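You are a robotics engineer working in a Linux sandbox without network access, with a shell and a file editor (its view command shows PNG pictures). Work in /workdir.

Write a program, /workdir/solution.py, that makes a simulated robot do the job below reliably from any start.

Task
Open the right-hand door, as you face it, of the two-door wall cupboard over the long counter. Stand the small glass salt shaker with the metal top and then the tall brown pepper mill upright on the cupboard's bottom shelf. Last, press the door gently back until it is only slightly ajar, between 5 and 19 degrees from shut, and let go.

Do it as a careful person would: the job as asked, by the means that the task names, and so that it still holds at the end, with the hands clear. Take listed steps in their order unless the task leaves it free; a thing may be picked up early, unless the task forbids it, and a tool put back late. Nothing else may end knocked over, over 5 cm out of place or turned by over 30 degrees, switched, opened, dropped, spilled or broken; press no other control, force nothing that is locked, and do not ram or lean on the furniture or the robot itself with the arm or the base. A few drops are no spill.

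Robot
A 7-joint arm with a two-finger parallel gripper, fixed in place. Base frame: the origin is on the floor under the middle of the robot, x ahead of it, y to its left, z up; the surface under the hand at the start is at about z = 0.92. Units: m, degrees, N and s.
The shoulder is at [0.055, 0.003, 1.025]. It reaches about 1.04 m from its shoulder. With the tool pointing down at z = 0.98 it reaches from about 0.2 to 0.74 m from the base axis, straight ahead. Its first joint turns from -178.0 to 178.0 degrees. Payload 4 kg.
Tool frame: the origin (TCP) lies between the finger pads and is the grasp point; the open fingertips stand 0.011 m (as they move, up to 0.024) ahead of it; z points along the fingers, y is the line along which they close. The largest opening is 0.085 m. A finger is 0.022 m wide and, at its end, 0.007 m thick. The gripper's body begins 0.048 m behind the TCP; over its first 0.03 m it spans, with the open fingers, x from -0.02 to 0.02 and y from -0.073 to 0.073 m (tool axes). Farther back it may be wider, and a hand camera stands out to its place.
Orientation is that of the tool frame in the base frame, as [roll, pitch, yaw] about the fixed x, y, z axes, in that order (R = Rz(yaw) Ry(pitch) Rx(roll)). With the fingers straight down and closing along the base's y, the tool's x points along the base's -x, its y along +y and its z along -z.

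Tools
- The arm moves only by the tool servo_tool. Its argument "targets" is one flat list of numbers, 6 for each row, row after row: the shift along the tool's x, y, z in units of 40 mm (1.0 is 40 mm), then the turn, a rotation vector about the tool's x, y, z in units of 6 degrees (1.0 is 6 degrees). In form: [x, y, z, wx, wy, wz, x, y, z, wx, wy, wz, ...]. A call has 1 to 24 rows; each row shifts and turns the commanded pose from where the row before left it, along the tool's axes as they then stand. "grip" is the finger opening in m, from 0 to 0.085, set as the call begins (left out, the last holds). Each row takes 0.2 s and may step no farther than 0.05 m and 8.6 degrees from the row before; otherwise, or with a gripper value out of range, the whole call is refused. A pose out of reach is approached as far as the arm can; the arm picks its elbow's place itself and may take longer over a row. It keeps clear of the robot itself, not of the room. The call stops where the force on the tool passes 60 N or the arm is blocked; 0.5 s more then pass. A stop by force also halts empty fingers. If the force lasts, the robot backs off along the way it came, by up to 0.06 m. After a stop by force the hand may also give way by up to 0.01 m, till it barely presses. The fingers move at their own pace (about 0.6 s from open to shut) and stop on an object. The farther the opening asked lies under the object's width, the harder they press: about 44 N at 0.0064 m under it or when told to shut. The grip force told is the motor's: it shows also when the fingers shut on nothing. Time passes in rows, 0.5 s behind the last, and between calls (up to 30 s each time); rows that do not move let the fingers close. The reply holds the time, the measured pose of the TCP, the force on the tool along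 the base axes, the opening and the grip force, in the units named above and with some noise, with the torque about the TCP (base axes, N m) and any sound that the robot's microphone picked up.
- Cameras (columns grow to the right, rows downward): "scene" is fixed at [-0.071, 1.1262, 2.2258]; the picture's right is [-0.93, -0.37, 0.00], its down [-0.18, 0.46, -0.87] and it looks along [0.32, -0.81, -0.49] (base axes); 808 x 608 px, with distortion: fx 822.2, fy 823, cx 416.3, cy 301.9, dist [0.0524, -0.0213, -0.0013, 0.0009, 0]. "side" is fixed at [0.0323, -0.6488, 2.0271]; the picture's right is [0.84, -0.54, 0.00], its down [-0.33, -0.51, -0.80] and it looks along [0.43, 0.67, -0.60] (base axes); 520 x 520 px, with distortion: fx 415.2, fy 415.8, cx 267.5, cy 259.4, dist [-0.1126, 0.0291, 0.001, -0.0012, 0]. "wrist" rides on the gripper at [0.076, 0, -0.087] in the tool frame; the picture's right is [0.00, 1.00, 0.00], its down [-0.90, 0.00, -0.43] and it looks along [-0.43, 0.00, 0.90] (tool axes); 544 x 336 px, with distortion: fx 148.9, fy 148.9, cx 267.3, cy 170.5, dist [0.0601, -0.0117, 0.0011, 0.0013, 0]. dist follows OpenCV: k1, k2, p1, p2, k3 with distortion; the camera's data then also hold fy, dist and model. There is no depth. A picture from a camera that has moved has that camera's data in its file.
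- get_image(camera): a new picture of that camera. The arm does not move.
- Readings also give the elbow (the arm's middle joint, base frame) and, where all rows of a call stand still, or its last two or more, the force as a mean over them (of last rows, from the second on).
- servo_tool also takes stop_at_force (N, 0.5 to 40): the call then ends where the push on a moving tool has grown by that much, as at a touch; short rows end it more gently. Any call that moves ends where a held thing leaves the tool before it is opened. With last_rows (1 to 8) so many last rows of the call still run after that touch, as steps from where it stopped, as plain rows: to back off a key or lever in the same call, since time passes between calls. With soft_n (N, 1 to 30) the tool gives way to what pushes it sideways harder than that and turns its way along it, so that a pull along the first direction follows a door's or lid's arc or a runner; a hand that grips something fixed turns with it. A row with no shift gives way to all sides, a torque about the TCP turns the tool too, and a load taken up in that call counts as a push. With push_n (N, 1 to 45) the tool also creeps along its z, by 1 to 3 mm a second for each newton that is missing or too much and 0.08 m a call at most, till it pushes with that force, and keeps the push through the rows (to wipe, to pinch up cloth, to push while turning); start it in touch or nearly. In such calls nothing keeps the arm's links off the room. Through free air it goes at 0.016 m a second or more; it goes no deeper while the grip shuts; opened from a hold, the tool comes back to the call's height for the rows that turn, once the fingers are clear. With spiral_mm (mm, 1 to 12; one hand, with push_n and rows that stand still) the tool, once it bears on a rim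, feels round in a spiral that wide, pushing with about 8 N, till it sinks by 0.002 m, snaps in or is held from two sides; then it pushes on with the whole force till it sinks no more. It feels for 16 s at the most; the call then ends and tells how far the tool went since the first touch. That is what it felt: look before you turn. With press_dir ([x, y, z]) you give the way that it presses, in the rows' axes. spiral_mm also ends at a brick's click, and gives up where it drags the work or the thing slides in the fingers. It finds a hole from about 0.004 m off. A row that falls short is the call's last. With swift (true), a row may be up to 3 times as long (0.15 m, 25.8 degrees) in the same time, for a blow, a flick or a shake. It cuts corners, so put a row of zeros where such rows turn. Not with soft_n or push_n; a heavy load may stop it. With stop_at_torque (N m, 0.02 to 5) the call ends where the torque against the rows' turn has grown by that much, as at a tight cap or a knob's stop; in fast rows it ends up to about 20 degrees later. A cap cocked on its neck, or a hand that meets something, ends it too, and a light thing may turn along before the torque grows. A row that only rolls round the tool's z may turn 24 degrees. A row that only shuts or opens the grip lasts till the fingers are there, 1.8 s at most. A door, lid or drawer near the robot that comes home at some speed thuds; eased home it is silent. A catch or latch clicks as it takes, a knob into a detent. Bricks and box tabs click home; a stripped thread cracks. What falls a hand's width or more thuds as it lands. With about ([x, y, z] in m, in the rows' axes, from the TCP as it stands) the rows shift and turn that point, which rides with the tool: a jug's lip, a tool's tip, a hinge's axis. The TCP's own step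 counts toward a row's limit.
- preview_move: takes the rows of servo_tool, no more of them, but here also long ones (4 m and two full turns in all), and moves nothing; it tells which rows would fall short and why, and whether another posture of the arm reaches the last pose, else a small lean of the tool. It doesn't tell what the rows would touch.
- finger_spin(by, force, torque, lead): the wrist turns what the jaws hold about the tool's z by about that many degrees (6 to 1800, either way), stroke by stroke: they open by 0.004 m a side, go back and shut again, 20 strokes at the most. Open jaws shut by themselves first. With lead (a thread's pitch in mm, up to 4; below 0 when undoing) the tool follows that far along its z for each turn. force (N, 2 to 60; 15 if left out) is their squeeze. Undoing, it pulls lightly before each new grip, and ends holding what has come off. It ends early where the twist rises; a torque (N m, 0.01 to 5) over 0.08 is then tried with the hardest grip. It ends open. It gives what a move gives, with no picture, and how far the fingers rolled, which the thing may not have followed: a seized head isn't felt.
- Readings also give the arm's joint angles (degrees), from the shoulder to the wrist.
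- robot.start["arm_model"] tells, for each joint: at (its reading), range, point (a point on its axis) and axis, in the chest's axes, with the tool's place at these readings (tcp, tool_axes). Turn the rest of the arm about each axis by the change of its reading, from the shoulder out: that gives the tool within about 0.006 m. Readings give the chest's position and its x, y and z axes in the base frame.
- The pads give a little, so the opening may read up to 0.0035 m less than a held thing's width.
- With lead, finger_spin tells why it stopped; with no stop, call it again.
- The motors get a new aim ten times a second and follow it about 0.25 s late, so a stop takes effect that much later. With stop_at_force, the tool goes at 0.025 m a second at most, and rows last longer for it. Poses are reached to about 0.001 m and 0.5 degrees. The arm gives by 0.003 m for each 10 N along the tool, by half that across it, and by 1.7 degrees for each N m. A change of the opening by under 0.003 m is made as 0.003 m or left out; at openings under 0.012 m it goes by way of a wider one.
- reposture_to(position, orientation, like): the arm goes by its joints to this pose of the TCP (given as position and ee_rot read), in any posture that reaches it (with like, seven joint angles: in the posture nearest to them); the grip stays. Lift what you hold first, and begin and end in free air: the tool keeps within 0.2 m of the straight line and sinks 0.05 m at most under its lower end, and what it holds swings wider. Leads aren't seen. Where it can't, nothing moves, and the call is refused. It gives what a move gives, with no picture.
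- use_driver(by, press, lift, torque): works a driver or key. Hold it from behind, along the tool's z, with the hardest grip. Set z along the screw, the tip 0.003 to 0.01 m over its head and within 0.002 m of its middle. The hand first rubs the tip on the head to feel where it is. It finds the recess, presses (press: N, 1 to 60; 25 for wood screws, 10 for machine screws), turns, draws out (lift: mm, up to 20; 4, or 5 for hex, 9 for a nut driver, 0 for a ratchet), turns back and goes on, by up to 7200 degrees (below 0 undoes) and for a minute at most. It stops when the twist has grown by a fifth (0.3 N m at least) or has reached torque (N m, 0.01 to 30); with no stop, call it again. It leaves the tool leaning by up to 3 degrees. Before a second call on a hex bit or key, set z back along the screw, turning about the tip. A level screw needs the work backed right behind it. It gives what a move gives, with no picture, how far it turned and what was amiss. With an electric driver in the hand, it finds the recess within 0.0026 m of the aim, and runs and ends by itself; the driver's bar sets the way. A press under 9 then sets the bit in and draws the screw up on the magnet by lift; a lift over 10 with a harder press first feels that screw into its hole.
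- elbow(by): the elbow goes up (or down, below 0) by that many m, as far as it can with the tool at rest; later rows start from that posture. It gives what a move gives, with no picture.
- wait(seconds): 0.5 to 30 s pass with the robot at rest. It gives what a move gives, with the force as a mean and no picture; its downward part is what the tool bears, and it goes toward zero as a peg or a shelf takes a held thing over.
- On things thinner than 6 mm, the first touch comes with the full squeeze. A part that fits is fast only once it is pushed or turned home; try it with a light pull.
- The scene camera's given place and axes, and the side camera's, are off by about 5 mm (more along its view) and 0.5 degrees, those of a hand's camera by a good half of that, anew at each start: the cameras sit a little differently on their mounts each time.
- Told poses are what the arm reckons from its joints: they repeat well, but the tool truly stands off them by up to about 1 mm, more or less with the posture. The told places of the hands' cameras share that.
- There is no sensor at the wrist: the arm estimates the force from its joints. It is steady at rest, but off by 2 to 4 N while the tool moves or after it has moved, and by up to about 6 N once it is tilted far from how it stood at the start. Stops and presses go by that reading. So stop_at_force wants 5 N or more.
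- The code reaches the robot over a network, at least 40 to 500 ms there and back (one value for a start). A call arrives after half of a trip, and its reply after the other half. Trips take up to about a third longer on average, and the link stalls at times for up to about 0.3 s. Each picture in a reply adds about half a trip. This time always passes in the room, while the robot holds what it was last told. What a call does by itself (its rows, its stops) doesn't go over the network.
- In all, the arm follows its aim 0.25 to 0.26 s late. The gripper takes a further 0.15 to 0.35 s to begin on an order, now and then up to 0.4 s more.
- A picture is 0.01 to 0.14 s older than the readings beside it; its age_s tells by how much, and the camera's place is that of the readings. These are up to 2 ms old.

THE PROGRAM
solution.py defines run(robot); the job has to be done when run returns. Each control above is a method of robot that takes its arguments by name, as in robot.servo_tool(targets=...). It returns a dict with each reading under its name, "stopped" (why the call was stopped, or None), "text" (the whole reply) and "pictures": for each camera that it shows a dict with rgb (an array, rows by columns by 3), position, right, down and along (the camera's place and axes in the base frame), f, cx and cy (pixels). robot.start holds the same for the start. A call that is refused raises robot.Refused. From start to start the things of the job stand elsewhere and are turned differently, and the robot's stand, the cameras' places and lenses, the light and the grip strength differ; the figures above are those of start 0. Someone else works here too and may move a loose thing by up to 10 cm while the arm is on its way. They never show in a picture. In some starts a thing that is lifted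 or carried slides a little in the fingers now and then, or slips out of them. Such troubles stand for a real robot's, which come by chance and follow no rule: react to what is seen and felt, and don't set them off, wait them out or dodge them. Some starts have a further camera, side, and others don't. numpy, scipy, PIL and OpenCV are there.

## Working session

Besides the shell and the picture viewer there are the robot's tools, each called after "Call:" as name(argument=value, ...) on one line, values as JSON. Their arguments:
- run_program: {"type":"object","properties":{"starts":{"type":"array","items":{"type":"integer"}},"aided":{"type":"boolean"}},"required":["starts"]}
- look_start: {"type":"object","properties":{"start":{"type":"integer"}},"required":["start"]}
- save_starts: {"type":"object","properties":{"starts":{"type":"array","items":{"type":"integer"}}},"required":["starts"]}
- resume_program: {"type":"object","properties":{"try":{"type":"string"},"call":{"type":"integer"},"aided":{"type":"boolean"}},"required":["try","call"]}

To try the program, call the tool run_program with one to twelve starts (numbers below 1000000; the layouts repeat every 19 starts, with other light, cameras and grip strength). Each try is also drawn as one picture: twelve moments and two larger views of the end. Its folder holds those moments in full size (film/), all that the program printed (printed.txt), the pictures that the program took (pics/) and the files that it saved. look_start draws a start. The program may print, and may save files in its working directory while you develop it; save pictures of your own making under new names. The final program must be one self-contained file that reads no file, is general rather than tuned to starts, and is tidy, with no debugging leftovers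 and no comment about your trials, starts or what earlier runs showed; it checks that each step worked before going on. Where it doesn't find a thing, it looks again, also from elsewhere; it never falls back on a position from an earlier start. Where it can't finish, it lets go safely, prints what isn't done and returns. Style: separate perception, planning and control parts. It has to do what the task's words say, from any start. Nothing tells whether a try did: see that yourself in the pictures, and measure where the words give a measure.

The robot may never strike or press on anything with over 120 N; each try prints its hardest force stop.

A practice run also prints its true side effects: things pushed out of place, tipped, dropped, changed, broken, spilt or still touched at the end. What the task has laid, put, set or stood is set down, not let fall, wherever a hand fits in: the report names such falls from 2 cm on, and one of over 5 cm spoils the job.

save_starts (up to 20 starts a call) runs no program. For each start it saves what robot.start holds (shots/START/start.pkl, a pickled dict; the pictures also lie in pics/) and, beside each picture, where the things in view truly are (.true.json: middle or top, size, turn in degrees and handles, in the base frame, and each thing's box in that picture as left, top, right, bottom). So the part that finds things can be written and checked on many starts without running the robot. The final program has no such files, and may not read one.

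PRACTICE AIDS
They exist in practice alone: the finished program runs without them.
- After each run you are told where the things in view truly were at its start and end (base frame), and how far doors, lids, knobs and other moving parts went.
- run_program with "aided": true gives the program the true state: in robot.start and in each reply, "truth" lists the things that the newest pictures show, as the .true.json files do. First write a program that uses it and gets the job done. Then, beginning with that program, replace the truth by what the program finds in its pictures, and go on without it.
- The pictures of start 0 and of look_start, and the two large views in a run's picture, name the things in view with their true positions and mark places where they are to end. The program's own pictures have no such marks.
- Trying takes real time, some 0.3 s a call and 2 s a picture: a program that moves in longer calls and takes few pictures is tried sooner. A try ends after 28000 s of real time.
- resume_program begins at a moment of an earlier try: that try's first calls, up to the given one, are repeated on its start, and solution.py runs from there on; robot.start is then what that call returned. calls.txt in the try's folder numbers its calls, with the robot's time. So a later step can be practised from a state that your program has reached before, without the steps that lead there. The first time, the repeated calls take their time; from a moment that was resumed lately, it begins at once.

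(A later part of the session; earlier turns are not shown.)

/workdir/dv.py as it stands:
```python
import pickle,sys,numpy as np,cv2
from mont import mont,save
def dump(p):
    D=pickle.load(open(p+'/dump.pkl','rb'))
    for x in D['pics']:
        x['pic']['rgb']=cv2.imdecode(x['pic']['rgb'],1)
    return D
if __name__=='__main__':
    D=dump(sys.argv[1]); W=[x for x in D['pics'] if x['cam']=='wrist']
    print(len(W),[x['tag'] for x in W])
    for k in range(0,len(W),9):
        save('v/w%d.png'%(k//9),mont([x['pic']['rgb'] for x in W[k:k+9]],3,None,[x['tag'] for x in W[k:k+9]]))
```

```bash
cd /workdir && cat src/c_planning.py
```

```text
# ======================================================================================
# Planning
# ======================================================================================

def box_distance(points, low, high):
    x, y, z = (np.maximum(np.maximum(low[k] - points[..., k], points[..., k] - high[k]), 0)
               for k in range(3))
    return np.sqrt(x * x + y * y + z * z)


def rod_distance(points, start, end):
    along, offset = np.subtract(end, start), points - start
    share = np.clip((offset * along).sum(-1) / (along * along).sum(-1), 0, 1)
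    return np.linalg.norm(offset - share[..., None] * along, axis=-1)


def item_distance(points, item, spot):
    offset = points - spot.foot
    along = offset @ spot.axis
    aside = np.sqrt(np.maximum((offset * offset).sum(-1) - along * along, 0))
    return np.hypot(np.maximum(aside - item.radius, 0), np.maximum(np.maximum(-along, along - item.height), 0))


class Clearance:
    """Distances of the arm, the hand and its load, all taken as balls, from their surroundings."""

    FURNITURE = (                                                       # boxes, kitchen frame
        ((COUNTER_FRONT, -0.70, 0.0), (0.4, 0.9, COUNTER_Z)),           # counter
        ((0.14, -0.90, 0.0), (0.4, 0.9, 1.22)),                         # bottles at the wall
        ((-0.50, 0.86, 0.0), (0.4, 2.0, 1.15)),                         # cooker and pans
        ((-0.20, 0.85, 1.55), (0.4, 2.0, 2.5)),                         # cooker hood
        ((0.26, -2.0, 0.0), (0.4, 2.0, 2.5)),                           # wall and its rail
        ((-2.0, -2.0, 0.0), (0.4, -0.80, 2.5)),                         # end wall
        ((DOOR_THICKNESS, 0.0, DOOR_BOTTOM), (0.4, 0.4, SHELF_Z)),      # bottom shelf
        ((0.0, 0.0, DOOR_BOTTOM), (0.4, 0.028, 2.5)),                   # side and hinges
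        ((0.03, 0.0, 1.694), (0.4, 0.4, 2.5)),                          # upper shelves
        ((0.0, 0.4, DOOR_BOTTOM), (0.4, CUPBOARD_WIDTH, 2.5)),          # left half
        ((-0.045, 0.428, 1.485), (0.0, 0.442, 1.655)))                  # left handle
    LOOSE = ((COUNTER_FRONT + 0.01, -0.9, 0.0), (0.4, 0.9, COUNTER_Z + PEPPER.height))
    DOOR = (((0.0, 0.0, DOOR_BOTTOM), (DOOR_THICKNESS, DOOR_WIDTH, DOOR_TOP)),
            ((-0.045, 0.355, 1.485), (0.0, 0.369, 1.655)))
    STAND = (((-0.05, 0.16, 0.7), (-0.05, 0.16, 1.5), 0.032),           # rods, base frame: mast
             ((-0.025, 0.125, 1.55), (-0.025, 0.195, 1.55), 0.072))    # head on the mast

    def __init__(self, room, hand, aloft=False):
        """Aloft, the space that loose things may take up on the counter is shunned as well.

        It is out of bounds while an item's place is unknown, and else counts as a little tight.
        """
        self.room = room
        self.boxes = self.FURNITURE + (((room.clutter, -0.9, 0.0), (0.4, 0.9, 1.075)),)
        all_known = len(room.spots) + bool(hand.item) == 2
        self.loose_gap = np.inf if not aloft else 0.033 if all_known else -np.inf
        self.body = Body(hand)
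        self.radii = self.body.radii

    def __call__(self, links, door=None):
        """The clearance of each ball. With door angles given, the fingers may touch the door."""
        balls, shoulder, elbow = self.body.centres(links), links[2][:, 1:2], links[2][:, 3:4]
        local = self.room.kitchen.from_base(balls)
        gaps = [box_distance(local, *box) for box in self.boxes]
        gaps += [item_distance(balls, item, spot) for item, spot in self.room.spots.items()]
        on_door = turned(local, -self.room.door if door is None else -door[:, None])
        to_door = np.minimum(*(box_distance(on_door, *box) for box in self.DOOR))
        if door is not None:
            to_door[:, Body.FINGERS] = np.inf
        to_self = np.minimum(rod_distance(balls, shoulder, elbow),
                             rod_distance(balls, shoulder, shoulder - [0.0, 0.0, 0.4])) - 0.06
        to_self[:, :8] = np.inf
        for start, end, radius in self.STAND:
            to_self = np.minimum(to_self, rod_distance(balls, start, end) - radius)
        gaps += [to_door, np.maximum(box_distance(local, *self.LOOSE), self.loose_gap + self.radii)]
        # The arm also watches out for the robot itself, so half the margin will do there.
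        return np.minimum(np.minimum.reduce(gaps) - self.radii, 2 * (to_self - self.radii))


@dataclass
class Option:
    """One way to do a manoeuvre."""
    cost: float
    choice: np.ndarray
    first: np.ndarray           # the posture at its beginning


class Manoeuvre:
    """A family of tool paths for the servo, one for each choice of values within bounds."""
    bounds = ()

    def path(self, choice):
        """The poses, with the steps along the last axis but one."""
        raise NotImplementedError

    def doors(self, choice):
        """The door's angle at each step, where the hand works the door."""
        return None

    def dislike(self, choice):
        """The cost of a choice as such."""
        return 0.0

    def stages(self, room):
        """The room and the hand at each step."""
        raise NotImplementedError


def steps_between(first, last, count):
    """count evenly spaced poses after first, up to last."""
    share = np.arange(1, count + 1)[:, None] / count
    return first[..., None, :] + share * (last - first)[..., None, :]


class View(Manoeuvre):
    """Aim the hand's camera at a point of the kitchen frame.

    Chosen are the hand's heading and dip, and its distance from the point.
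    """

    def __init__(self, room, point, headings, dips, distances):
        self.kitchen, self.point = room.kitchen, np.asarray(point, float)
        self.bounds = (headings, dips, distances)

    def path(self, choice):
        heading, dip, distance = choice[..., :1], choice[..., 1:2], choice[..., 2:3]
        poses = self.kitchen.pose(self.point, heading, dip)
        poses[..., :3] -= distance[..., None] * pose_axes(poses)[..., 2]
        return poses

    def dislike(self, choice):
        low, high = np.array(self.bounds).T
        return (((2 * choice - low - high) / (high - low)) ** 2).sum(-1)

    def stages(self, room):
        return [(room, Hand())]


class Pull(Manoeuvre):
    """Take the handle, swing the door, and draw back. The hand swivels on the round bar.

    Chosen are the door's final angle, the hand's heading against the door at first and at last,
    and its dip.
    """
    GAP, RELEASE_GAP, HEIGHT = 0.05, 0.032, 1.55
    APPROACH, ARC = 4, 20

    def __init__(self, room, final_angles):
        self.kitchen, self.door = room.kitchen, room.door
        self.bounds = (final_angles, (-25 * DEG, 20 * DEG), (-68 * DEG, 20 * DEG), (-40 * DEG, 0.0))

    def doors(self, choice):
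        share = np.r_[np.zeros(self.APPROACH), np.linspace(0, 1, self.ARC + 1), np.ones(3)]
        return self.door + share * (choice[..., :1] - self.door)

    def path(self, choice):
        door = self.doors(choice)
        share = (door - self.door) / (choice[..., :1] - self.door)
        heading = door + choice[..., 1:2] + share * (choice[..., 2:3] - choice[..., 1:2])
        poses = self.kitchen.pose(turned([*HANDLE_XY, self.HEIGHT], door), heading, choice[..., 3:4])
        back = np.r_[np.linspace(0.13, 0, self.APPROACH + 1), np.zeros(self.ARC), 0.03, 0.06, 0.09]
        return shifted(poses, back)

    def dislike(self, choice):
        final, first, last, dip = choice.T
        return (3.0 * (self.bounds[0][1] - final) + 12.0 * np.maximum(88 * DEG - final, 0) + 3.0 * first ** 2
                + 0.5 * (dip + 15 * DEG) ** 2 + 8.0 * np.maximum(-last - 45 * DEG, 0) ** 2)

    def stages(self, room):
        return ([(room, Hand(self.GAP))] * (self.APPROACH + 1) + [(room, Hand(0.012))] * (self.ARC - 1)
                + [(room, Hand(self.RELEASE_GAP))] * 4)


class Press(Manoeuvre):
    """Press the door towards shut with the closed fingertips on its bottom rail, and draw back.

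    Chosen are the distance from the hinge, the hand's heading against the door at first and at
    last, and its dip.
    """
    HEIGHT, STAND_OFF = 1.495, 0.07
    APPROACH, ARC = 2, 20
    bounds = ((0.22, 0.29), (-60 * DEG, 30 * DEG), (-35 * DEG, 35 * DEG), (-60 * DEG, -5 * DEG))

    def __init__(self, room, final):
        self.kitchen, self.door, self.final = room.kitchen, room.door, final

    def doors(self, choice):
        angles = np.r_[[self.door] * self.APPROACH, np.linspace(self.door, self.final, self.ARC + 1),
                       [self.final] * 2]
        return np.broadcast_to(angles, choice.shape[:-1] + angles.shape)

    def path(self, choice):
        door, dip = self.doors(choice), choice[..., 3:4]
        share = (door - self.door) / (self.final - self.door)
        slant = choice[..., 1:2] + share * (choice[..., 2:3] - choice[..., 1:2])
        tip = ((0.024 * np.cos(dip) + 0.011 * np.abs(np.sin(dip))) * np.cos(slant)
               + 0.007 * np.abs(np.sin(slant)))
        off = self.STAND_OFF * np.r_[1.0, 0.5, np.zeros(self.ARC + 1), 0.6, 1.2]
        on_door = vectors(-tip - off, choice[..., :1], self.HEIGHT + 0.02 * np.sin(dip))
        return self.kitchen.pose(turned(on_door, door), door + slant, dip)

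    def dislike(self, choice):
        radius, first, last, dip = choice.T
        return 5.0 * (0.29 - radius) + 1.0 * first ** 2 + 3.0 * last ** 2 + (dip + 25 * DEG) ** 2

    def stages(self, room):
        return [(room, Hand(0.0))] * (self.APPROACH + self.ARC + 3)


class Pick(Manoeuvre):
    """Come down to a standing item, grip it from the side and lift it.

    Chosen are the heading, how far the item is brought in from the counter's edge on its way up,
    and, for the look from above that comes first, how far back and how much steeper the hand is.
    """
    HIGH, NEAR, GRIP = 0, 4, 6
    HIGH_Z, LIFT = 1.16, 0.21
    FREE_BEHIND = 0.055         # so far behind the grip the counter is taken to be free

    def __init__(self, room, item, dip):
        self.kitchen, self.item, self.spot, self.dip = room.kitchen, item, room.spots[item], dip
        self.hand = Hand(item.grip_width, item, dip, item.grip_height)
        self.gap = FULL_GAP
        inward = max(COUNTER_FRONT + 0.14 - self.kitchen.from_base(self.spot.foot)[0], 0)
        self.bounds = ((-np.pi, np.pi), (0.0, inward), (0.09, 0.16), (10 * DEG, 40 * DEG))

    def approach(self, choice):
        grip = vectors(*self.spot.point(self.item.grip_height), choice[..., :1], self.dip)
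        share = np.array([1.0, 0.72, 0.45, 0.2, 0.03, 0.0, 0.0])
        back = np.array([0.085, 0.085, 0.085, 0.08, 0.06, 0.03, 0.0]) + share * (choice[..., 2:3] - 0.085)
        poses = shifted(grip, back, share * (self.HIGH_Z - grip[..., 2]))
        poses[..., 4] += share * choice[..., 3:4]
        return poses

    def path(self, choice):
        approach = self.approach(choice)
        rise = vectors(choice[..., 1:2] * [0.0, 0.3, 0.7, 1.0, 1.0], 0.0, self.LIFT * np.array([0.1, 0.3, 0.5, 0.75, 1]))
        lift = approach[..., -1:, :] + vectors(*np.moveaxis(turned(rise, self.kitchen.yaw), -1, 0), 0.0, 0.0)
        return np.concatenate([approach, lift], -2)

    def dislike(self, choice):
        _, inward, back, steeper = choice.T
        return 12.0 * (self.bounds[1][1] - inward) + 60.0 * (back - 0.13) ** 2 + 3.0 * (steeper - 25 * DEG) ** 2

    def stages(self, room):
        behind = self.kitchen.from_base(self.spot.point(self.item.grip_height))[0] + self.FREE_BEHIND
        room = replace(room, clutter=max(room.clutter, behind))
        return ([(room, Hand(self.gap))] * (self.NEAR + 1) + [(room.without(self.item), Hand(self.gap))] * 2
                + [(room.without(self.item), self.hand)] * 5)


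class PickLying(Pick):
    """Grip a lying item from above, so that it stands upright once the hand is at the given dip."""
    FREE_BEHIND = 0.16

    def __init__(self, room, item, dip):
        super().__init__(room, item, dip)
        self.gap = min(item.grip_width + 0.03, FULL_GAP)
        self.bounds = ((np.arctan2(self.spot.axis[1], self.spot.axis[0]),) * 2,) + self.bounds[1:]

    def approach(self, choice):
        x, y, z = self.spot.point(self.item.grip_height)
        z = z + max(0.028 - self.item.grip_width / 2, 0)      # keeps the fingertips off the counter
        heights = np.r_[np.linspace(self.HIGH_Z, z + 0.07, self.NEAR + 1), z + 0.035, z]
        return vectors(x, y, heights, choice[..., :1], self.dip + np.arccos(self.spot.axis[2]))


class Place(Manoeuvre):
    """Carry the held item in over the shelf, set it down and draw back.

    Chosen are its place in the kitchen frame, and the heading.
    """
    OVER, DOWN = 5, 6
    SURFACE = SHELF_Z

    def __init__(self, room, hand, lane):
        self.kitchen, self.hand = room.kitchen, hand
        self.gap = hand.item.grip_width + 0.02
        self.bounds = ((0.048 + hand.item.radius, 0.12), lane, (-40 * DEG, 40 * DEG))

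    def spot(self, choice):
        return Spot(self.kitchen.to_base([choice[0], choice[1], self.SURFACE]))

    def down(self, choice):
        x, y, heading = choice[..., :1], choice[..., 1:2], choice[..., 2:3]
        return self.kitchen.pose(vectors(x, y, self.SURFACE + self.hand.drop), heading, self.hand.dip)

    def path(self, choice):
        back = np.r_[np.linspace(1, 0, self.OVER + 1), 0.0, 0.25, 0.5, 0.75, 1.0]
        up = np.array([1.0, 1.0, 1.0, 1.0, 0.75, 0.5, 0.0, 0.1, 0.3, 0.6, 0.9])
        return shifted(self.down(choice), back * (choice[..., :1] + 0.07) / np.cos(choice[..., 2:3]),
                       up * self.hand.item.hover)

    def dislike(self, choice):
        x, y, heading = choice.T
        leave_room = 10.0 * (self.bounds[1][1] - y) if self.hand.item is SALT else 0.0
        return 30.0 * np.maximum(0.10 - x, 0) + 0.5 * heading ** 2 + leave_room

    def stages(self, room):
        return [(room, self.hand)] * (self.OVER + 1) + [(room, Hand(self.gap))] * 5


class SetDown(Place):
    """Stand the held item on the free part of the counter, and draw back and up."""
    SURFACE = COUNTER_Z

    def __init__(self, room, hand):
        super().__init__(room, hand, (-0.2, 0.5))
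        self.bounds = ((-0.34, -0.22), self.bounds[1], (-150 * DEG, 150 * DEG))

    def path(self, choice):
        back = np.r_[np.zeros(self.DOWN + 1), 0.04, 0.08, 0.1, 0.1]
        up = np.array([0.22, 0.175, 0.13, 0.09, 0.05, 0.015, 0.0, 0.005, 0.03, 0.12, 0.22])
        return shifted(self.down(choice), back, up)

    def dislike(self, choice):
        reach = np.linalg.norm(self.down(choice)[:, 0, :2], axis=1)
        return 10.0 * np.maximum(np.abs(reach - 0.5) - 0.05, 0)


@dataclass
class Plan:
    """A way to a manoeuvre, and the choice made for it."""
    cost: float
    manoeuvre: Manoeuvre
    choice: np.ndarray
    legs: np.ndarray            # rows: a pose to go straight to, then a height for the elbow (or NaN)
    last: np.ndarray            # the posture at the manoeuvre's end
    origin: int = 0             # which of the given beginnings it sets out from

    @property
    def path(self):
        return self.manoeuvre.path(self.choice)


@dataclass
class Trials:
    """Many motions rehearsed side by side. One that fails gets an infinite cost."""
    q: np.ndarray
    pose: np.ndarray
    cost: np.ndarray
    origin: np.ndarray
    legs: np.ndarray            # a tuple of them for each trial
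    tries: np.ndarray           # how often a search has gone on from each

    @classmethod
    def begin(cls, postures, poses, costs=0.0):
        q, poses = np.atleast_2d(postures, poses)
        legs, zeros = np.empty(len(q), object), np.zeros(len(q))
        legs.fill(())
        return cls(q.copy(), poses.copy(), zeros + costs, np.arange(len(q)), legs, zeros)

    def __getitem__(self, index):
        return Trials(*(values[index] for values in vars(self).values()))

    def __add__(self, other):
        return Trials(*map(np.concatenate, zip(vars(self).values(), vars(other).values())))

    @property
    def alive(self):
        return np.isfinite(self.cost)

    def thinned(self):
        """The cheapest of each group of trials that end in much the same posture."""
        order = np.argsort(self.cost)
        return self[order[np.unique(np.round(self.q[order] / 0.45), axis=0, return_index=True)[1]]]


class Rehearsal:
    """Works out what the arm will do on its way to a manoeuvre and in it, and what that costs."""

    LEAST_GAP, TRAVEL_GAP, GOOD_GAP = 0.006, 0.018, 0.035
    LEAST_SLACK, TRAVEL_SLACK = 5 * DEG, 10 * DEG

    def __init__(self, arm, room, hand, manoeuvre, postures):
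        self.arm, self.room, self.hand, self.manoeuvre = arm, room, hand, manoeuvre
        self.clearance = Clearance(room, hand, aloft=True)
        self.effort = 2.0 if hand.item else 1.0
        # A way may begin in a tighter spot than it would choose.
        self.least_gaps = np.minimum(self.TRAVEL_GAP, self.clearance(arm.forward(postures)).min(0) - 0.003)
        self.least_slack = min(self.TRAVEL_SLACK, arm.slack(postures).min() - 2 * DEG)

    def _step(self, trials, index, q, poses, clearance, door=None, travelling=True):
        """Move some trials on to poses near by; returns how strained they are there."""
        q, links, error, ease = self.arm.solve(q, poses, 2)
        gaps, slack = clearance(links, door), self.arm.slack(q)
        good = (error < 0.002) & (ease > 0.02) & (np.abs(q - trials.q[index]).max(1) < 25 * DEG)
        if travelling:
            good &= (gaps > self.least_gaps).all(1) & (slack > self.least_slack)
            gaps = gaps - 0.015
        else:
            good &= (gaps.min(1) > self.LEAST_GAP) & (slack > self.LEAST_SLACK)
        trials.q[index], trials.pose[index] = q, poses
        trials.cost[index[~good]] = np.inf
        return (((np.maximum(self.GOOD_GAP - gaps, 0) / 0.02) ** 3).sum(1)
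                + (np.maximum(22 * DEG - slack, 0) / (10 * DEG)) ** 2
                + (np.maximum(0.08 - ease, 0) / 0.03) ** 2)

    def travel(self, trials, legs):
        """Add a leg to each trial."""
        for k, leg in enumerate(legs):
            trials.legs[k] += (leg,)
        self._glide(trials, legs[:, :5])
        self._swivel(trials, legs[:, 5])

    def _glide(self, trials, ends):
        begins, span = trials.pose.copy(), ends - trials.pose
        trials.cost += self.effort * (travel_cost(span) + 0.1)
        counts = np.ceil(np.maximum(np.linalg.norm(span[:, :3], axis=1) / 0.045,
                                    np.linalg.norm(span[:, 3:], axis=1) / (9 * DEG)))
        for step in range(1, int(counts.max()) + 1):
            index = np.flatnonzero(trials.alive & (counts >= step))
            if not len(index):
                break
            poses = begins[index] + span[index] * (step / counts[index, None])
            strain = self._step(trials, index, trials.q[index], poses, self.clearance)
            if self.hand.item:      # a load is carried over the counter rather than the floor
                strain += np.maximum(COUNTER_FRONT + 0.15 - self.room.kitchen.from_base(poses[:, :3])[:, 0], 0) / 0.05
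            trials.cost[index] += 0.15 * strain

    def _swivel(self, trials, heights):
        index = np.flatnonzero(trials.alive & np.isfinite(heights))
        trials.cost[index] += 0.25 * self.effort
        for _ in range(24):
            height, direction, rate = self.arm.swivel(trials.q[index])
            rise = heights[index] - height
            busy = np.abs(rise) > 0.004
            trials.cost[index[busy & (rate < 0.008)]] = np.inf
            busy &= trials.alive[index]
            index, turn = index[busy], np.clip(rise[busy] / rate[busy], -0.2, 0.2)
            if not len(index):
                return
            moved = trials.q[index] + turn[:, None] * direction[busy]
            strain = self._step(trials, index, moved, trials.pose[index], self.clearance)
            trials.cost[index] += 0.15 * strain + 0.2 * self.effort * np.abs(turn)
        trials.cost[index] = np.inf

    def perform(self, trials, choices, begin=0):
        """Let each trial do the manoeuvre with its choice, from a step on."""
        paths, doors = self.manoeuvre.path(choices), self.manoeuvre.doors(choices)
        worst = np.zeros(len(choices))
        for step, stage in list(enumerate(self.manoeuvre.stages(self.room)))[begin:]:
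            index = np.flatnonzero(trials.alive)
            if not len(index):
                break
            strain = self._step(trials, index, trials.q[index], paths[index, step], Clearance(*stage),
                                None if doors is None else doors[index, step], travelling=False)
            trials.cost[index] += strain / paths.shape[1]
            worst[index] = np.maximum(worst[index], strain)
        trials.cost += 0.5 * worst + self.manoeuvre.dislike(choices)


def travel_cost(span):
    return np.linalg.norm(span[..., :3], axis=-1) + 0.25 * np.linalg.norm(span[..., 3:5], axis=-1)


def nearest_turn(angle, near):
    """The angle, give or take whole turns, that lies nearest to another."""
    return near + (angle - near + np.pi) % (2 * np.pi) - np.pi


class Planner:
    """Chooses how to do a manoeuvre and how to get there, by rehearsing many ways."""

    JOINT_WEIGHTS = np.array([1.0, 1.2, 0.7, 1.0, 0.5, 0.7, 0.35])
    MOST_GROWTHS = 30
    VIA_SPREAD = np.array([0.12, 0.12, 0.12, 0.5, 0.35])

    def __init__(self, arm):
        self.arm = arm
        self.random = np.random.default_rng(0)

    def options(self, room, manoeuvre, count=1800):
        """Good ways to do a manoeuvre from unlike postures, however the arm got there; the best first."""
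        low, high = np.array(manoeuvre.bounds).T
        hand = manoeuvre.stages(room)[0][1]
        rehearsal = Rehearsal(self.arm, room, hand, manoeuvre, self.arm.rest[None])
        arrival = rehearsal.clearance
        found = []
        for spread in (0.0, 0.2, 0.1):
            if found:
                parents = self.random.choice(found, count // 3)
                choices = self.random.normal([option.choice for option in parents], spread * (high - low))
                choices = np.clip(choices, low, high)
                seeds = self.random.normal([option.first for option in parents], 2 * spread)
            else:
                choices = self.random.uniform(low, high, (count, len(low)))
                seeds = self.random.uniform(*self.arm.limits.T, (count, 7))
            poses = manoeuvre.path(choices)[:, 0]
            first, links, _, _ = self.arm.solve(seeds, poses, 16)
            can_arrive = (arrival(links).min(1) > Rehearsal.TRAVEL_GAP) & (self.arm.slack(first) > Rehearsal.TRAVEL_SLACK)
            trials = Trials.begin(first, poses, np.where(can_arrive, 0.0, np.inf))
            rehearsal.perform(trials, choices)
            found += [Option(*row) for row in zip(trials.cost, choices, first) if np.isfinite(row[0])]
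            found = self._unlike(found, lambda option: option.first, 24)
        return found

    @staticmethod
    def _unlike(candidates, posture, most):
        kept = []
        for candidate in sorted(candidates, key=lambda candidate: candidate.cost):
            if all(np.abs(posture(candidate) - posture(other)).max() > 0.7 for other in kept):
                kept.append(candidate)
                if len(kept) == most:
                    break
        return kept

    def plans(self, room, hand, manoeuvre, options, starts, count=700):
        """Plans that end in unlike postures, the best first. starts are the Trials to set out from."""
        if not options:
            return []
        rehearsal = Rehearsal(self.arm, room, hand, manoeuvre, starts.q)
        tree, found = starts + starts[:0], []
        for growth in range(self.MOST_GROWTHS):
            found += self._finish(rehearsal, tree, options, count)
            best = min([plan.cost for plan in found], default=np.inf)
            if best < starts.cost.min() + options[0].cost + rehearsal.effort * (0.5 + 0.4 * growth):
                break
            tree = (tree + self._grow(rehearsal, tree, options, count)).thinned()
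        found = self._unlike(found, lambda plan: plan.last, 8)
        for spread in (0.6, 0.4, 0.2) if found else ():
            best = found[0]
            shorter = [replace(best, legs=np.delete(best.legs, k, 0)) for k in range(len(best.legs) - 1)]
            for plan in [best] + shorter:
                found += self._vary(rehearsal, starts, plan, spread, count // (3 if plan is best else 12))
            found = self._unlike(found, lambda plan: plan.last, 8)
        return found

    def _aim(self, rehearsal, tree, options, count):
        """Promising pairs of a trial and an option: the trials, and the choices, poses and postures."""
        choices, firsts = (np.array([getattr(option, name) for option in options]) for name in ("choice", "first"))
        goals = np.repeat(rehearsal.manoeuvre.path(choices)[None, :, 0], len(tree.q), 0)
        goals[..., 3] = nearest_turn(goals[..., 3], tree.pose[:, None, 3])
        costs = ((tree.cost + 0.4 * np.sqrt(tree.tries / 4))[:, None] + [option.cost for option in options]
                 + rehearsal.effort * travel_cost(goals - tree.pose[:, None])
                 + 0.8 * np.linalg.norm((firsts - tree.q[:, None]) * self.JOINT_WEIGHTS, axis=2))
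        odds = 1.0 / (0.7 + costs - costs.min()).ravel() ** 4
        trial, option = np.unravel_index(self.random.choice(odds.size, count, p=odds / odds.sum()), costs.shape)
        np.add.at(tree.tries, trial, 1)
        goals = goals[trial, option]
        turn = goals[:, 3] - tree.pose[trial, 3]
        goals[:, 3] -= 2 * np.pi * np.sign(turn) * (self.random.random(count) < 0.5 * np.abs(turn) / np.pi - 0.1)
        return replace(tree[trial], tries=np.zeros(count)), choices[option], goals, firsts[option]

    def _grow(self, rehearsal, tree, options, count):
        """Trials that go one leg farther, to a pose near by or on the way to the manoeuvre."""
        trials, _, goals, _ = self._aim(rehearsal, tree, options, count)
        share, spread = self.random.uniform((-0.6, 0.2), (1.0, 2.0), (count, 2)).T[..., None]
        vias = self.random.normal(trials.pose + np.maximum(share, 0) * (goals - trials.pose), spread * self.VIA_SPREAD)
        stay = self.random.random(count) < 0.1
        vias[stay] = trials.pose[stay]
        heights = self.arm.swivel(trials.q)[0] + self.random.normal(0, 0.1, count)
        heights[~stay & (self.random.random(count) < 0.6)] = np.nan
        rehearsal.travel(trials, np.c_[self._level(rehearsal.hand, vias, trials.pose), heights])
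        return trials[trials.alive]

    @staticmethod
    def _level(hand, poses, before):
        """The poses with a held item about upright, or at least no less so than before."""
        if hand.item:
            poses[..., 4] = np.clip(poses[..., 4], hand.dip - 12 * DEG, np.maximum(hand.dip + 12 * DEG, before[..., 4]))
        return poses

    def _finish(self, rehearsal, tree, options, count):
        """Plans in which the trials go straight on to the manoeuvre."""
        trials, choices, goals, firsts = self._aim(rehearsal, tree, options, count)
        choices = self._jitter(rehearsal.manoeuvre, choices, 0.25 * self.random.random((count, 1)) ** 2)
        heights = self.random.normal(self.arm.swivel(firsts)[0], 0.02)
        heights[self.random.random(count) < 0.5] = np.nan
        return self._conclude(rehearsal, trials, np.c_[goals, heights], choices)

    def _jitter(self, manoeuvre, choices, spread):
        low, high = np.array(manoeuvre.bounds).T
        return np.clip(self.random.normal(choices, spread * (high - low)), low, high)

    def _conclude(self, rehearsal, trials, legs, choices):
        """Plans from trials with a last leg, which is bent to end where the manoeuvre begins."""
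        goals = rehearsal.manoeuvre.path(choices)[:, 0]
        goals[:, 3] = nearest_turn(goals[:, 3], legs[:, 3])
        rehearsal.travel(trials, np.c_[goals, legs[:, 5]])
        rehearsal.perform(trials, choices)
        return [Plan(trials.cost[k], rehearsal.manoeuvre, choices[k], np.array(trials.legs[k]), trials.q[k],
                     trials.origin[k]) for k in np.flatnonzero(trials.alive)]

    def _vary(self, rehearsal, starts, plan, spread, count):
        """Plans much like the given one; the first that is tried is the plan itself."""
        spread = spread * np.linspace(0, 1, count)[:, None]
        trials = starts[np.full(count, plan.origin)]
        legs = self.random.normal(plan.legs, spread[:, None] * np.r_[self.VIA_SPREAD, 0.1])
        for k in range(len(plan.legs) - 1):
            rehearsal.travel(trials, self._level(rehearsal.hand, legs[:, k], trials.pose))
        return self._conclude(rehearsal, trials, legs[:, -1], self._jitter(plan.manoeuvre, plan.choice, spread / 2))

    def review(self, room, hand, plan, start, count=1):
        """The plan, or with count > 1 the best one like it, as it goes from start; None if it fails."""
        rehearsal = Rehearsal(self.arm, room, hand, plan.manoeuvre, start.q)
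        found = self._vary(rehearsal, start, replace(plan, origin=0), 0.2, count)
        return min(found, key=lambda plan: plan.cost, default=None)
```

```bash
cd /workdir && cat src/d_control.py && cat aid_job.py && cat t13.py && cat pev.py
```

```text
# ======================================================================================
# Control
# ======================================================================================

class Driver:
    """Moves the arm and keeps its latest readings."""

    def __init__(self, robot, arm):
        self.robot, self.arm = robot, arm
        self.reading = robot.start
        self.aim = self.measured()

    def measured(self):
        """The TCP and the tool's axes as they read now."""
        turn = Rotation.from_euler("xyz", self.reading["ee_rot"], degrees=True)
        return np.array(self.reading["position"]), turn.as_matrix()

    @property
    def posture(self):
        return np.radians(self.reading["joint angles"])

    @property
    def gap(self):
        return self.reading["finger_gap"]

    @property
    def force(self):
        return np.array(self.reading["force"])

    def picture(self, camera):
        return self.robot.get_image(camera=camera)["pictures"][camera]

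    def grip(self, gap):
        self.reading = self.robot.servo_tool(targets=[0.0] * 18, grip=float(gap))

    def rest(self):
        self.reading = self.robot.wait(seconds=0.5)

    def follow(self, poses, stride=0.015, **options):
        """Run the tool straight from pose to pose. Tells whether it got to the last one."""
        aims = self._aims(np.atleast_2d(poses), stride)
        for k in range(0, len(aims), 24):
            rows = []
            for tcp, tool in aims[k:k + 24]:
                turn = Rotation.from_matrix(self.aim[1].T @ tool).as_rotvec()
                rows += [*((tcp - self.aim[0]) @ self.aim[1] / 0.04), *(turn / (6 * DEG))]
                self.aim = tcp, tool
            self.reading = self.robot.servo_tool(targets=[float(v) for v in rows], **options)
            if self.reading["stopped"] or np.linalg.norm(self.measured()[0] - self.aim[0]) > 0.012:
                self.aim = self.measured()
                return False
        return True

    def _aims(self, poses, stride):
        aims = [self.aim]
        for end, tool in zip(poses[:, :3], pose_axes(poses)):
            begin, before = aims[-1]
            turn = Rotation.from_matrix(before.T @ tool).as_rotvec()
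            count = int(max(np.linalg.norm(end - begin) / stride, np.linalg.norm(turn) / (4 * DEG))) + 1
            aims += [(begin + share * (end - begin), before @ Rotation.from_rotvec(share * turn).as_matrix())
                     for share in np.arange(1, count + 1) / count]
        return aims[1:]

    def hop(self, posture):
        """Go by the joints to a posture near by. Tells whether the arm got there."""
        tcp, tool, _, _ = self.arm.forward(posture)
        with warnings.catch_warnings():
            warnings.simplefilter("ignore")     # a level hand is at the gimbal lock of these angles
            orientation = Rotation.from_matrix(tool).as_euler("xyz", degrees=True)
        try:
            self.reading = self.robot.reposture_to(position=tcp.tolist(), orientation=orientation.tolist(),
                                                   like=np.degrees(posture).tolist())
        except self.robot.Refused:
            return False
        self.aim = self.measured()
        return not self.reading["stopped"] and np.abs(self.posture - posture).max() < 20 * DEG

    def hops(self, way):
        """The way in pieces so short that the tool neither strays nor sinks much in one."""
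        pieces, ahead = [way[0]], list(way[1:])
        while ahead:
            tcp = self.arm.forward(np.linspace(pieces[-1], ahead[0], 12))[0]
            strays = np.linalg.norm(tcp - np.linspace(tcp[0], tcp[-1], 12), axis=1).max() > 0.08
            sinks = tcp[:, 2].min() < min(tcp[0, 2], tcp[-1, 2]) - 0.02
            if strays or sinks or np.abs(ahead[0] - pieces[-1]).max() > 70 * DEG:
                ahead.insert(0, (pieces[-1] + ahead[0]) / 2)
            else:
                pieces.append(ahead.pop(0))
        return pieces[1:]

import pickle,time
np.set_printoptions(precision=4,suppress=True,linewidth=200)
class Spy:
    def __init__(s,r): s.r=r; s.start=r.start; s.Refused=r.Refused; s.log=[]; s.pics=[]; s.truth={}; s.tr(r.start); s.last=r.start; s.tag=''
    def tr(s,o):
        for x in o.get('truth') or []: s.truth[x['name']]=x
    def __getattr__(s,n):
        def f(**kw):
            try: o=getattr(s.r,n)(**kw)
            except s.Refused as e: print('  REFUSED',n,e); raise
            s.tr(o); oo={k:v for k,v in o.items() if k!='pictures'}; s.log.append((n,kw,oo))
            if n=='get_image':
                p=dict(o['pictures'][kw['camera']]); p['rgb']=cv2.imencode('.png',p['rgb'])[1]
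                s.pics.append(dict(cam=kw['camera'],pic=p,tag=s.tag,truth=dict(s.truth),seen=[x['name'] for x in o.get('truth') or []],reading={k:v for k,v in s.last.items() if k not in('pictures','truth')},call=len(s.log)))
            else:
                s.last=o; extra=[k+':'+str(o[k]) for k in o if k not in s.start and k not in('joints allow a turn about the tool\'s z of','truth')]
                print('  %d %s t%.0f'%(len(s.log),n[:5],o['t']),o['position'],'F',o['force'],'g',o['finger_gap'],o['finger_force'],np.round(o['joint angles']).astype(int),('dq %.0f'%np.abs(np.array(o['joint angles'])-kw['like']).max()) if 'like' in kw else '',o['stopped'] or '',*extra)
            return o
        return f
def run(robot):
    spy=Spy(robot)
    try: job(spy)
    finally: pickle.dump(dict(log=spy.log,pics=spy.pics),open('dump.pkl','wb'))
def job(spy):
    arm=Arm(spy.start); pl=Planner(arm); dr=Driver(spy,arm)
    d=spy.truth['right pantry cupboard door']; piv=np.array(d['pivot']); h=np.array(d['handles'][0])-piv
    K=Kitchen(piv[0],piv[1],np.radians(round(np.degrees(np.arctan2(h[1],h[0])-np.arctan2(0.362,-0.038)))))
    foot=lambda it: np.array(spy.truth[it.name]['centre'][:2]+[spy.truth[it.name]['foot_top_z'][0]])
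    room=Room(K,0.,{it:foot(it) for it in(SALT,PEPPER)})
    def look(tag,*cams):
        spy.tag=tag
        for c in cams or['wrist']: dr.picture(c)
        print(tag,'door',spy.truth['right pantry cupboard door']['now'],[(spy.truth[i.name]['centre'],spy.truth[i.name]['tilt']) for i in(SALT,PEPPER)])
    def go(m,room,hand,opts=None):
        opts=opts or pl.options(m,room,dr.posture); barred=[]
        for _ in range(4):
            o,way=pl.route(room,hand,dr.posture,opts,barred); print('go',type(m).__name__,o.cost,o.choice,len(way))
            for q in dr.hops(way):
                if not dr.hop(q):
                    barred.append(q)
                    if hand.item and dr.gap<0.02: look('lost','wrist','scene'); raise Trouble('lost')
                    break
            else: return o
        raise Trouble('go')
    spy.tag='start'
    for c,p in spy.start['pictures'].items():
        p=dict(p); p['rgb']=cv2.imencode('.png',p['rgb'])[1]; spy.pics.append(dict(cam=c,pic=p,tag='start',truth=dict(spy.truth),seen=[],reading={k:v for k,v in spy.start.items() if k not in('pictures','truth')},call=0))
    go(View(room,(0,0.4,1.6),(-50*DEG,50*DEG),(-40*DEG,0.),(0.26,0.40)),room,Hand()); look('cupboard')
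    m=Pull(room,(70*DEG,100*DEG)); o=go(m,room,Hand()); P=m.path(o.choice); look('handle_far')
    dr.follow(P[:3],grip=m.GAP); look('handle_near'); dr.follow(P[3:5]); dr.grip(0)
    for k in range(5,25,5): dr.follow(P[k:k+5])
    dr.grip(m.RELEASE_GAP); dr.follow(P[25:]); look('opened','wrist','scene'); room=replace(room,door=o.choice[0]); print('pred',np.degrees(o.last))
    for it in (SALT,PEPPER):
        lane=(0.215,0.32) if it is SALT else (0.09,0.32)
        dr.grip(FULL_GAP)
        for tries in range(3):
            if tries==0:
                go(View(room,K.from_base(foot(it))+[0,0,0.03],(-130*DEG,130*DEG),(35*DEG,65*DEG),(0.27,0.35)),room,Hand()); look('survey '+it.name,'wrist','scene')
            room=room.with_item(it,foot(it)); best=[]
            for dip in it.dips:
                m=Pick(it,room.feet[it],dip); po=pl.options(Place(room,m.hand,lane),room.without(it),dr.posture)
                if po:
                    op=pl.options(m,room,dr.posture)
                    if op: best.append((op[0].cost+po[0].cost,m,op))
            print([(b[0],b[1].dip) for b in best]); _,m,op=min(best,key=lambda b:b[0])
            o=go(m,room,Hand(),op); look('pick_far '+it.name)
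            if np.linalg.norm(foot(it)-m.foot)>0.005: print('MOVED'); continue
            P=m.path(o.choice); dr.follow(P[:m.NEAR+1]); look('pick_near '+it.name)
            if np.linalg.norm(foot(it)-m.foot)>0.005: print('MOVED2'); dr.follow(P[:m.NEAR][::-1]); continue
            break
        dr.follow(P[m.NEAR+1:m.GRIP+1],0.01); look('pick_at '+it.name); dr.grip(0); look('gripped '+it.name)
        dr.follow(P[m.GRIP+1:]); look('lifted '+it.name); print('pred',np.degrees(o.last))
        room=room.without(it); m2=Place(room,m.hand,lane); o=go(m2,room,m.hand); look('carried '+it.name); P=m2.path(o.choice)
        dr.follow(P[:m2.OVER+1],0.01); look('over '+it.name); dr.rest()
        dr.follow(shifted(P[m2.DOWN],up=-0.008),0.001,stop_at_force=6); dr.rest()
        dr.grip(m2.gap); dr.follow(P[m2.DOWN+1:],0.01); look('placed '+it.name); room=room.with_item(it,m2.foot(o.choice)); print('want',room.feet[it],'pred',np.degrees(o.last))
    dr.grip(0); m=Press(room,12*DEG); o=go(m,room,Hand(0.)); P=m.path(o.choice); look('press_far')
    dr.follow(P[:23],0.008); look('pressed')
    dr.follow(P[23:]); spy.wait(seconds=5); look('end','wrist','scene')
import os; os.environ['OMP_NUM_THREADS']='1'
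import sys,time
exec(open('src/a_shapes.py').read()+open('src/c_planning.py').read())
from cam import load,truth,kframe
np.set_printoptions(precision=2,suppress=True,linewidth=220)
V=os.environ.get('V')
def one(i):
    st=load(i); T=truth(i); arm=Arm(st); pl=Planner(arm); K=Kitchen(*kframe(T['right pantry cupboard door']))
    room=Room(K,0.,{it:Spot(np.array(T[it.name]['centre'][:2]+[0.92])) for it in(SALT,PEPPER)})
    S=[Trials.begin(np.radians(st['joint angles']),np.r_[st['position'],np.pi,np.pi/2])]; out=[]
    def show(p,t,o): 
        out.append('%s %.1f/%.1f L%dE%d %.0fs'%(type(p.manoeuvre).__name__[:4],p.cost,o[0].cost,len(p.legs),np.isfinite(p.legs[:,5]).sum(),time.time()-t))
        if V: print(out[-1],p.choice,np.degrees(p.last).round()); print(p.legs)
    def adv(p):
        e=p.path[-1].copy(); S[0]=Trials.begin(p.last,e)
    def go(m,hand=Hand()):
        t=time.time(); o=pl.options(room,m); P=pl.plans(room,hand,m,o,S[0])
        if not P: out.append('FAIL %s %d'%(type(m).__name__,len(o))); raise Trouble
        show(P[0],t,o); adv(P[0]); return P[0]
    try:
        go(View(room,(0,0.4,1.6),(-50*DEG,50*DEG),(-40*DEG,0.),(0.26,0.40)))
        p=go(Pull(room,(70*DEG,100*DEG))); room=replace(room,door=p.choice[0]); out.append('%.0f'%np.degrees(room.door))
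        for it in (SALT,PEPPER):
            lane=(0.215,0.32) if it is SALT else (0.09,0.32)
            t=time.time(); best=[]
            if os.environ.get('LIE'):
                h=np.random.uniform(-np.pi,np.pi); ax=np.array([np.cos(h),np.sin(h),0]); room=room.with_item(it,Spot(room.spots[it].foot+[0,0,it.radius]-ax*it.height/2,ax))
            for dip in it.dips:
                m=(Pick if room.spots[it].upright else PickLying)(room,it,dip); m2=Place(room,m.hand,lane); po=pl.options(room.without(it),m2); op=pl.options(room,m) if po else []
                if op: best.append((op[0].cost+po[0].cost,m,op,m2,po))
            for _,m,op,m2,po in sorted(best,key=lambda b:b[0]):
                P=pl.plans(room,Hand(),m,op,S[0])
                if not P:
                    out.append('fail pick')
                    if V:
                        print('from',np.degrees(S[0].q).round())
                        for o in op[:10]: print('  opt %.1f'%o.cost,o.choice,np.degrees(o.first).round(),arm.forward(o.first)[2][3])
                    continue
                t2=time.time(); Q=pl.plans(room.without(it),m.hand,m2,po,Trials.begin([p.last for p in P],[p.path[-1] for p in P],[p.cost for p in P]))
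                if Q: break
                out.append('fail place')
            else: out.append('FAIL %d'%len(best)); raise Trouble
            q=Q[0]; p=P[q.origin]; show(p,t,op); q.cost-=p.cost; show(q,t2,po); out.append('d%.0f'%np.degrees(m.dip)); adv(q); room=room.with_item(it,m2.spot(q.choice))
        go(Press(room,12*DEG),Hand(0.))
    except Trouble: pass
    print(i,' | '.join(out),flush=True)
for a in sys.argv[1:]: one(int(a))
import os; os.environ['OMP_NUM_THREADS']='1'
import sys,time,glob
exec(open('src/a_shapes.py').read()+open('src/b_perception.py').read())
cv2.setNumThreads(1)
from cam import load,truth,kframe
from dv import dump
from mont import mont,save
np.set_printoptions(precision=3,suppress=True,linewidth=220)
IDS=[0,1,2]+list(range(4,22))+list(range(23,41))
ARM=Arm(load(0))
def mk(data,reading):
    b=Body(Hand(reading['finger_gap'])); c=b.centres(ARM.forward(np.radians(reading['joint angles'])[None]))[0]
    p=Picture(data,c,b.radii); p.data=data; return p
def kerr(K,T):
    T=Kitchen(*T); d=T.from_base(K.to_base([-0.038,0.362,0]))-[-0.038,0.362,0]; return np.r_[d[:2]*1000,np.degrees(K.yaw-T.yaw)].round(1)
RUNS=sorted(glob.glob('runs/007*'))
def tool_of(r): return np.array(r['position']),Rotation.from_euler('xyz',r['ee_rot'],degrees=True).as_matrix()
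def bare(data): return Picture(data,np.array([[9.,9,9]]),np.array([0.01]))
def calib(D):
    return np.mean([mount_error(bare(x['pic']),*tool_of(x['reading']))[0] for x in D['pics'] if x['cam']=='wrist' and x['tag'].split()[0] in('start','cupboard')],0)
def mk2(x,e):
    d=dict(x['pic'])
    if x['cam']=='wrist': d['position']=d['position']+tool_of(x['reading'])[1]@e
    return mk(d,x['reading'])
def stand(F,P,K,z=0.92,xs=(-.44,-.1),ys=(-.45,.8),count=6):
    def score(g,scale):
        feet=K.to_base(np.c_[g,np.full(len(g),z)]); ax=np.tile(UP,(len(g),1))
        return sum(F.score(p,feet,ax,scale) for p in P)
    g=lattice(np.arange(*xs,0.006),np.arange(*ys,0.006)); sc=in_batches(lambda b:score(b,Picture.COARSE),g)
    return sorted([climb(lambda b:score(b,Picture.FINE),x,(0.003,0.003)) for x in peaks(g,sc,0.025,count)],key=lambda f:-f[1])
def rep(fits,t):
    d=[np.linalg.norm(f[0][:2]-t[:2]) for f in fits]; good=[(f,dd) for f,dd in zip(fits,d) if dd<0.03]; bad=[f for f,dd in zip(fits,d) if dd>=0.03]
    a='%4.1fmm %.2f'%(good[0][1]*1000,good[0][0][1]) if good else '   none    '
    return a+'/%.2f'%(bad[0][1] if bad else 0)+('!' if d[0]>0.03 else ' ')
from cam import proj
def crop(p,F,spots,centre,size=0.09,S=300,gamma=0.7):
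    c=p.data; uv=proj(c,centre)
    if not np.isfinite(uv).all(): return np.zeros((S,S,3),np.uint8)
    r=size*c['f']/((centre-c['position'])@c['along']); s=S/2/r
    M=np.array([[s,0,S/2-s*uv[0]],[0,s,S/2-s*uv[1]]]); im=cv2.warpAffine((255*(c['rgb']/255.)**gamma).astype(np.uint8),M,(S,S),flags=cv2.INTER_CUBIC)
    for sp,col in zip(spots,((0,255,0),(255,0,0),(255,255,0))):
        for pts,_ in F.outline(sp.foot[None],sp.axis[None],p.position):
            for q in proj(c,pts[0]):
                if np.isfinite(q).all(): cv2.circle(im,tuple((M@np.r_[q,1]).round().astype(int).tolist()),1,col,-1)
    return im

AREA=((-.44,-.08),(-.45,.8))
def near(t,r): return ((max(t[0]-r,-.44),t[0]+r),(t[1]-r,t[1]+r))
def er(f,it,x): return '%5.1f %.2f'%(np.linalg.norm(f[0].point(it.height/2)-x[it.name]['centre'])*1000,f[1])
```

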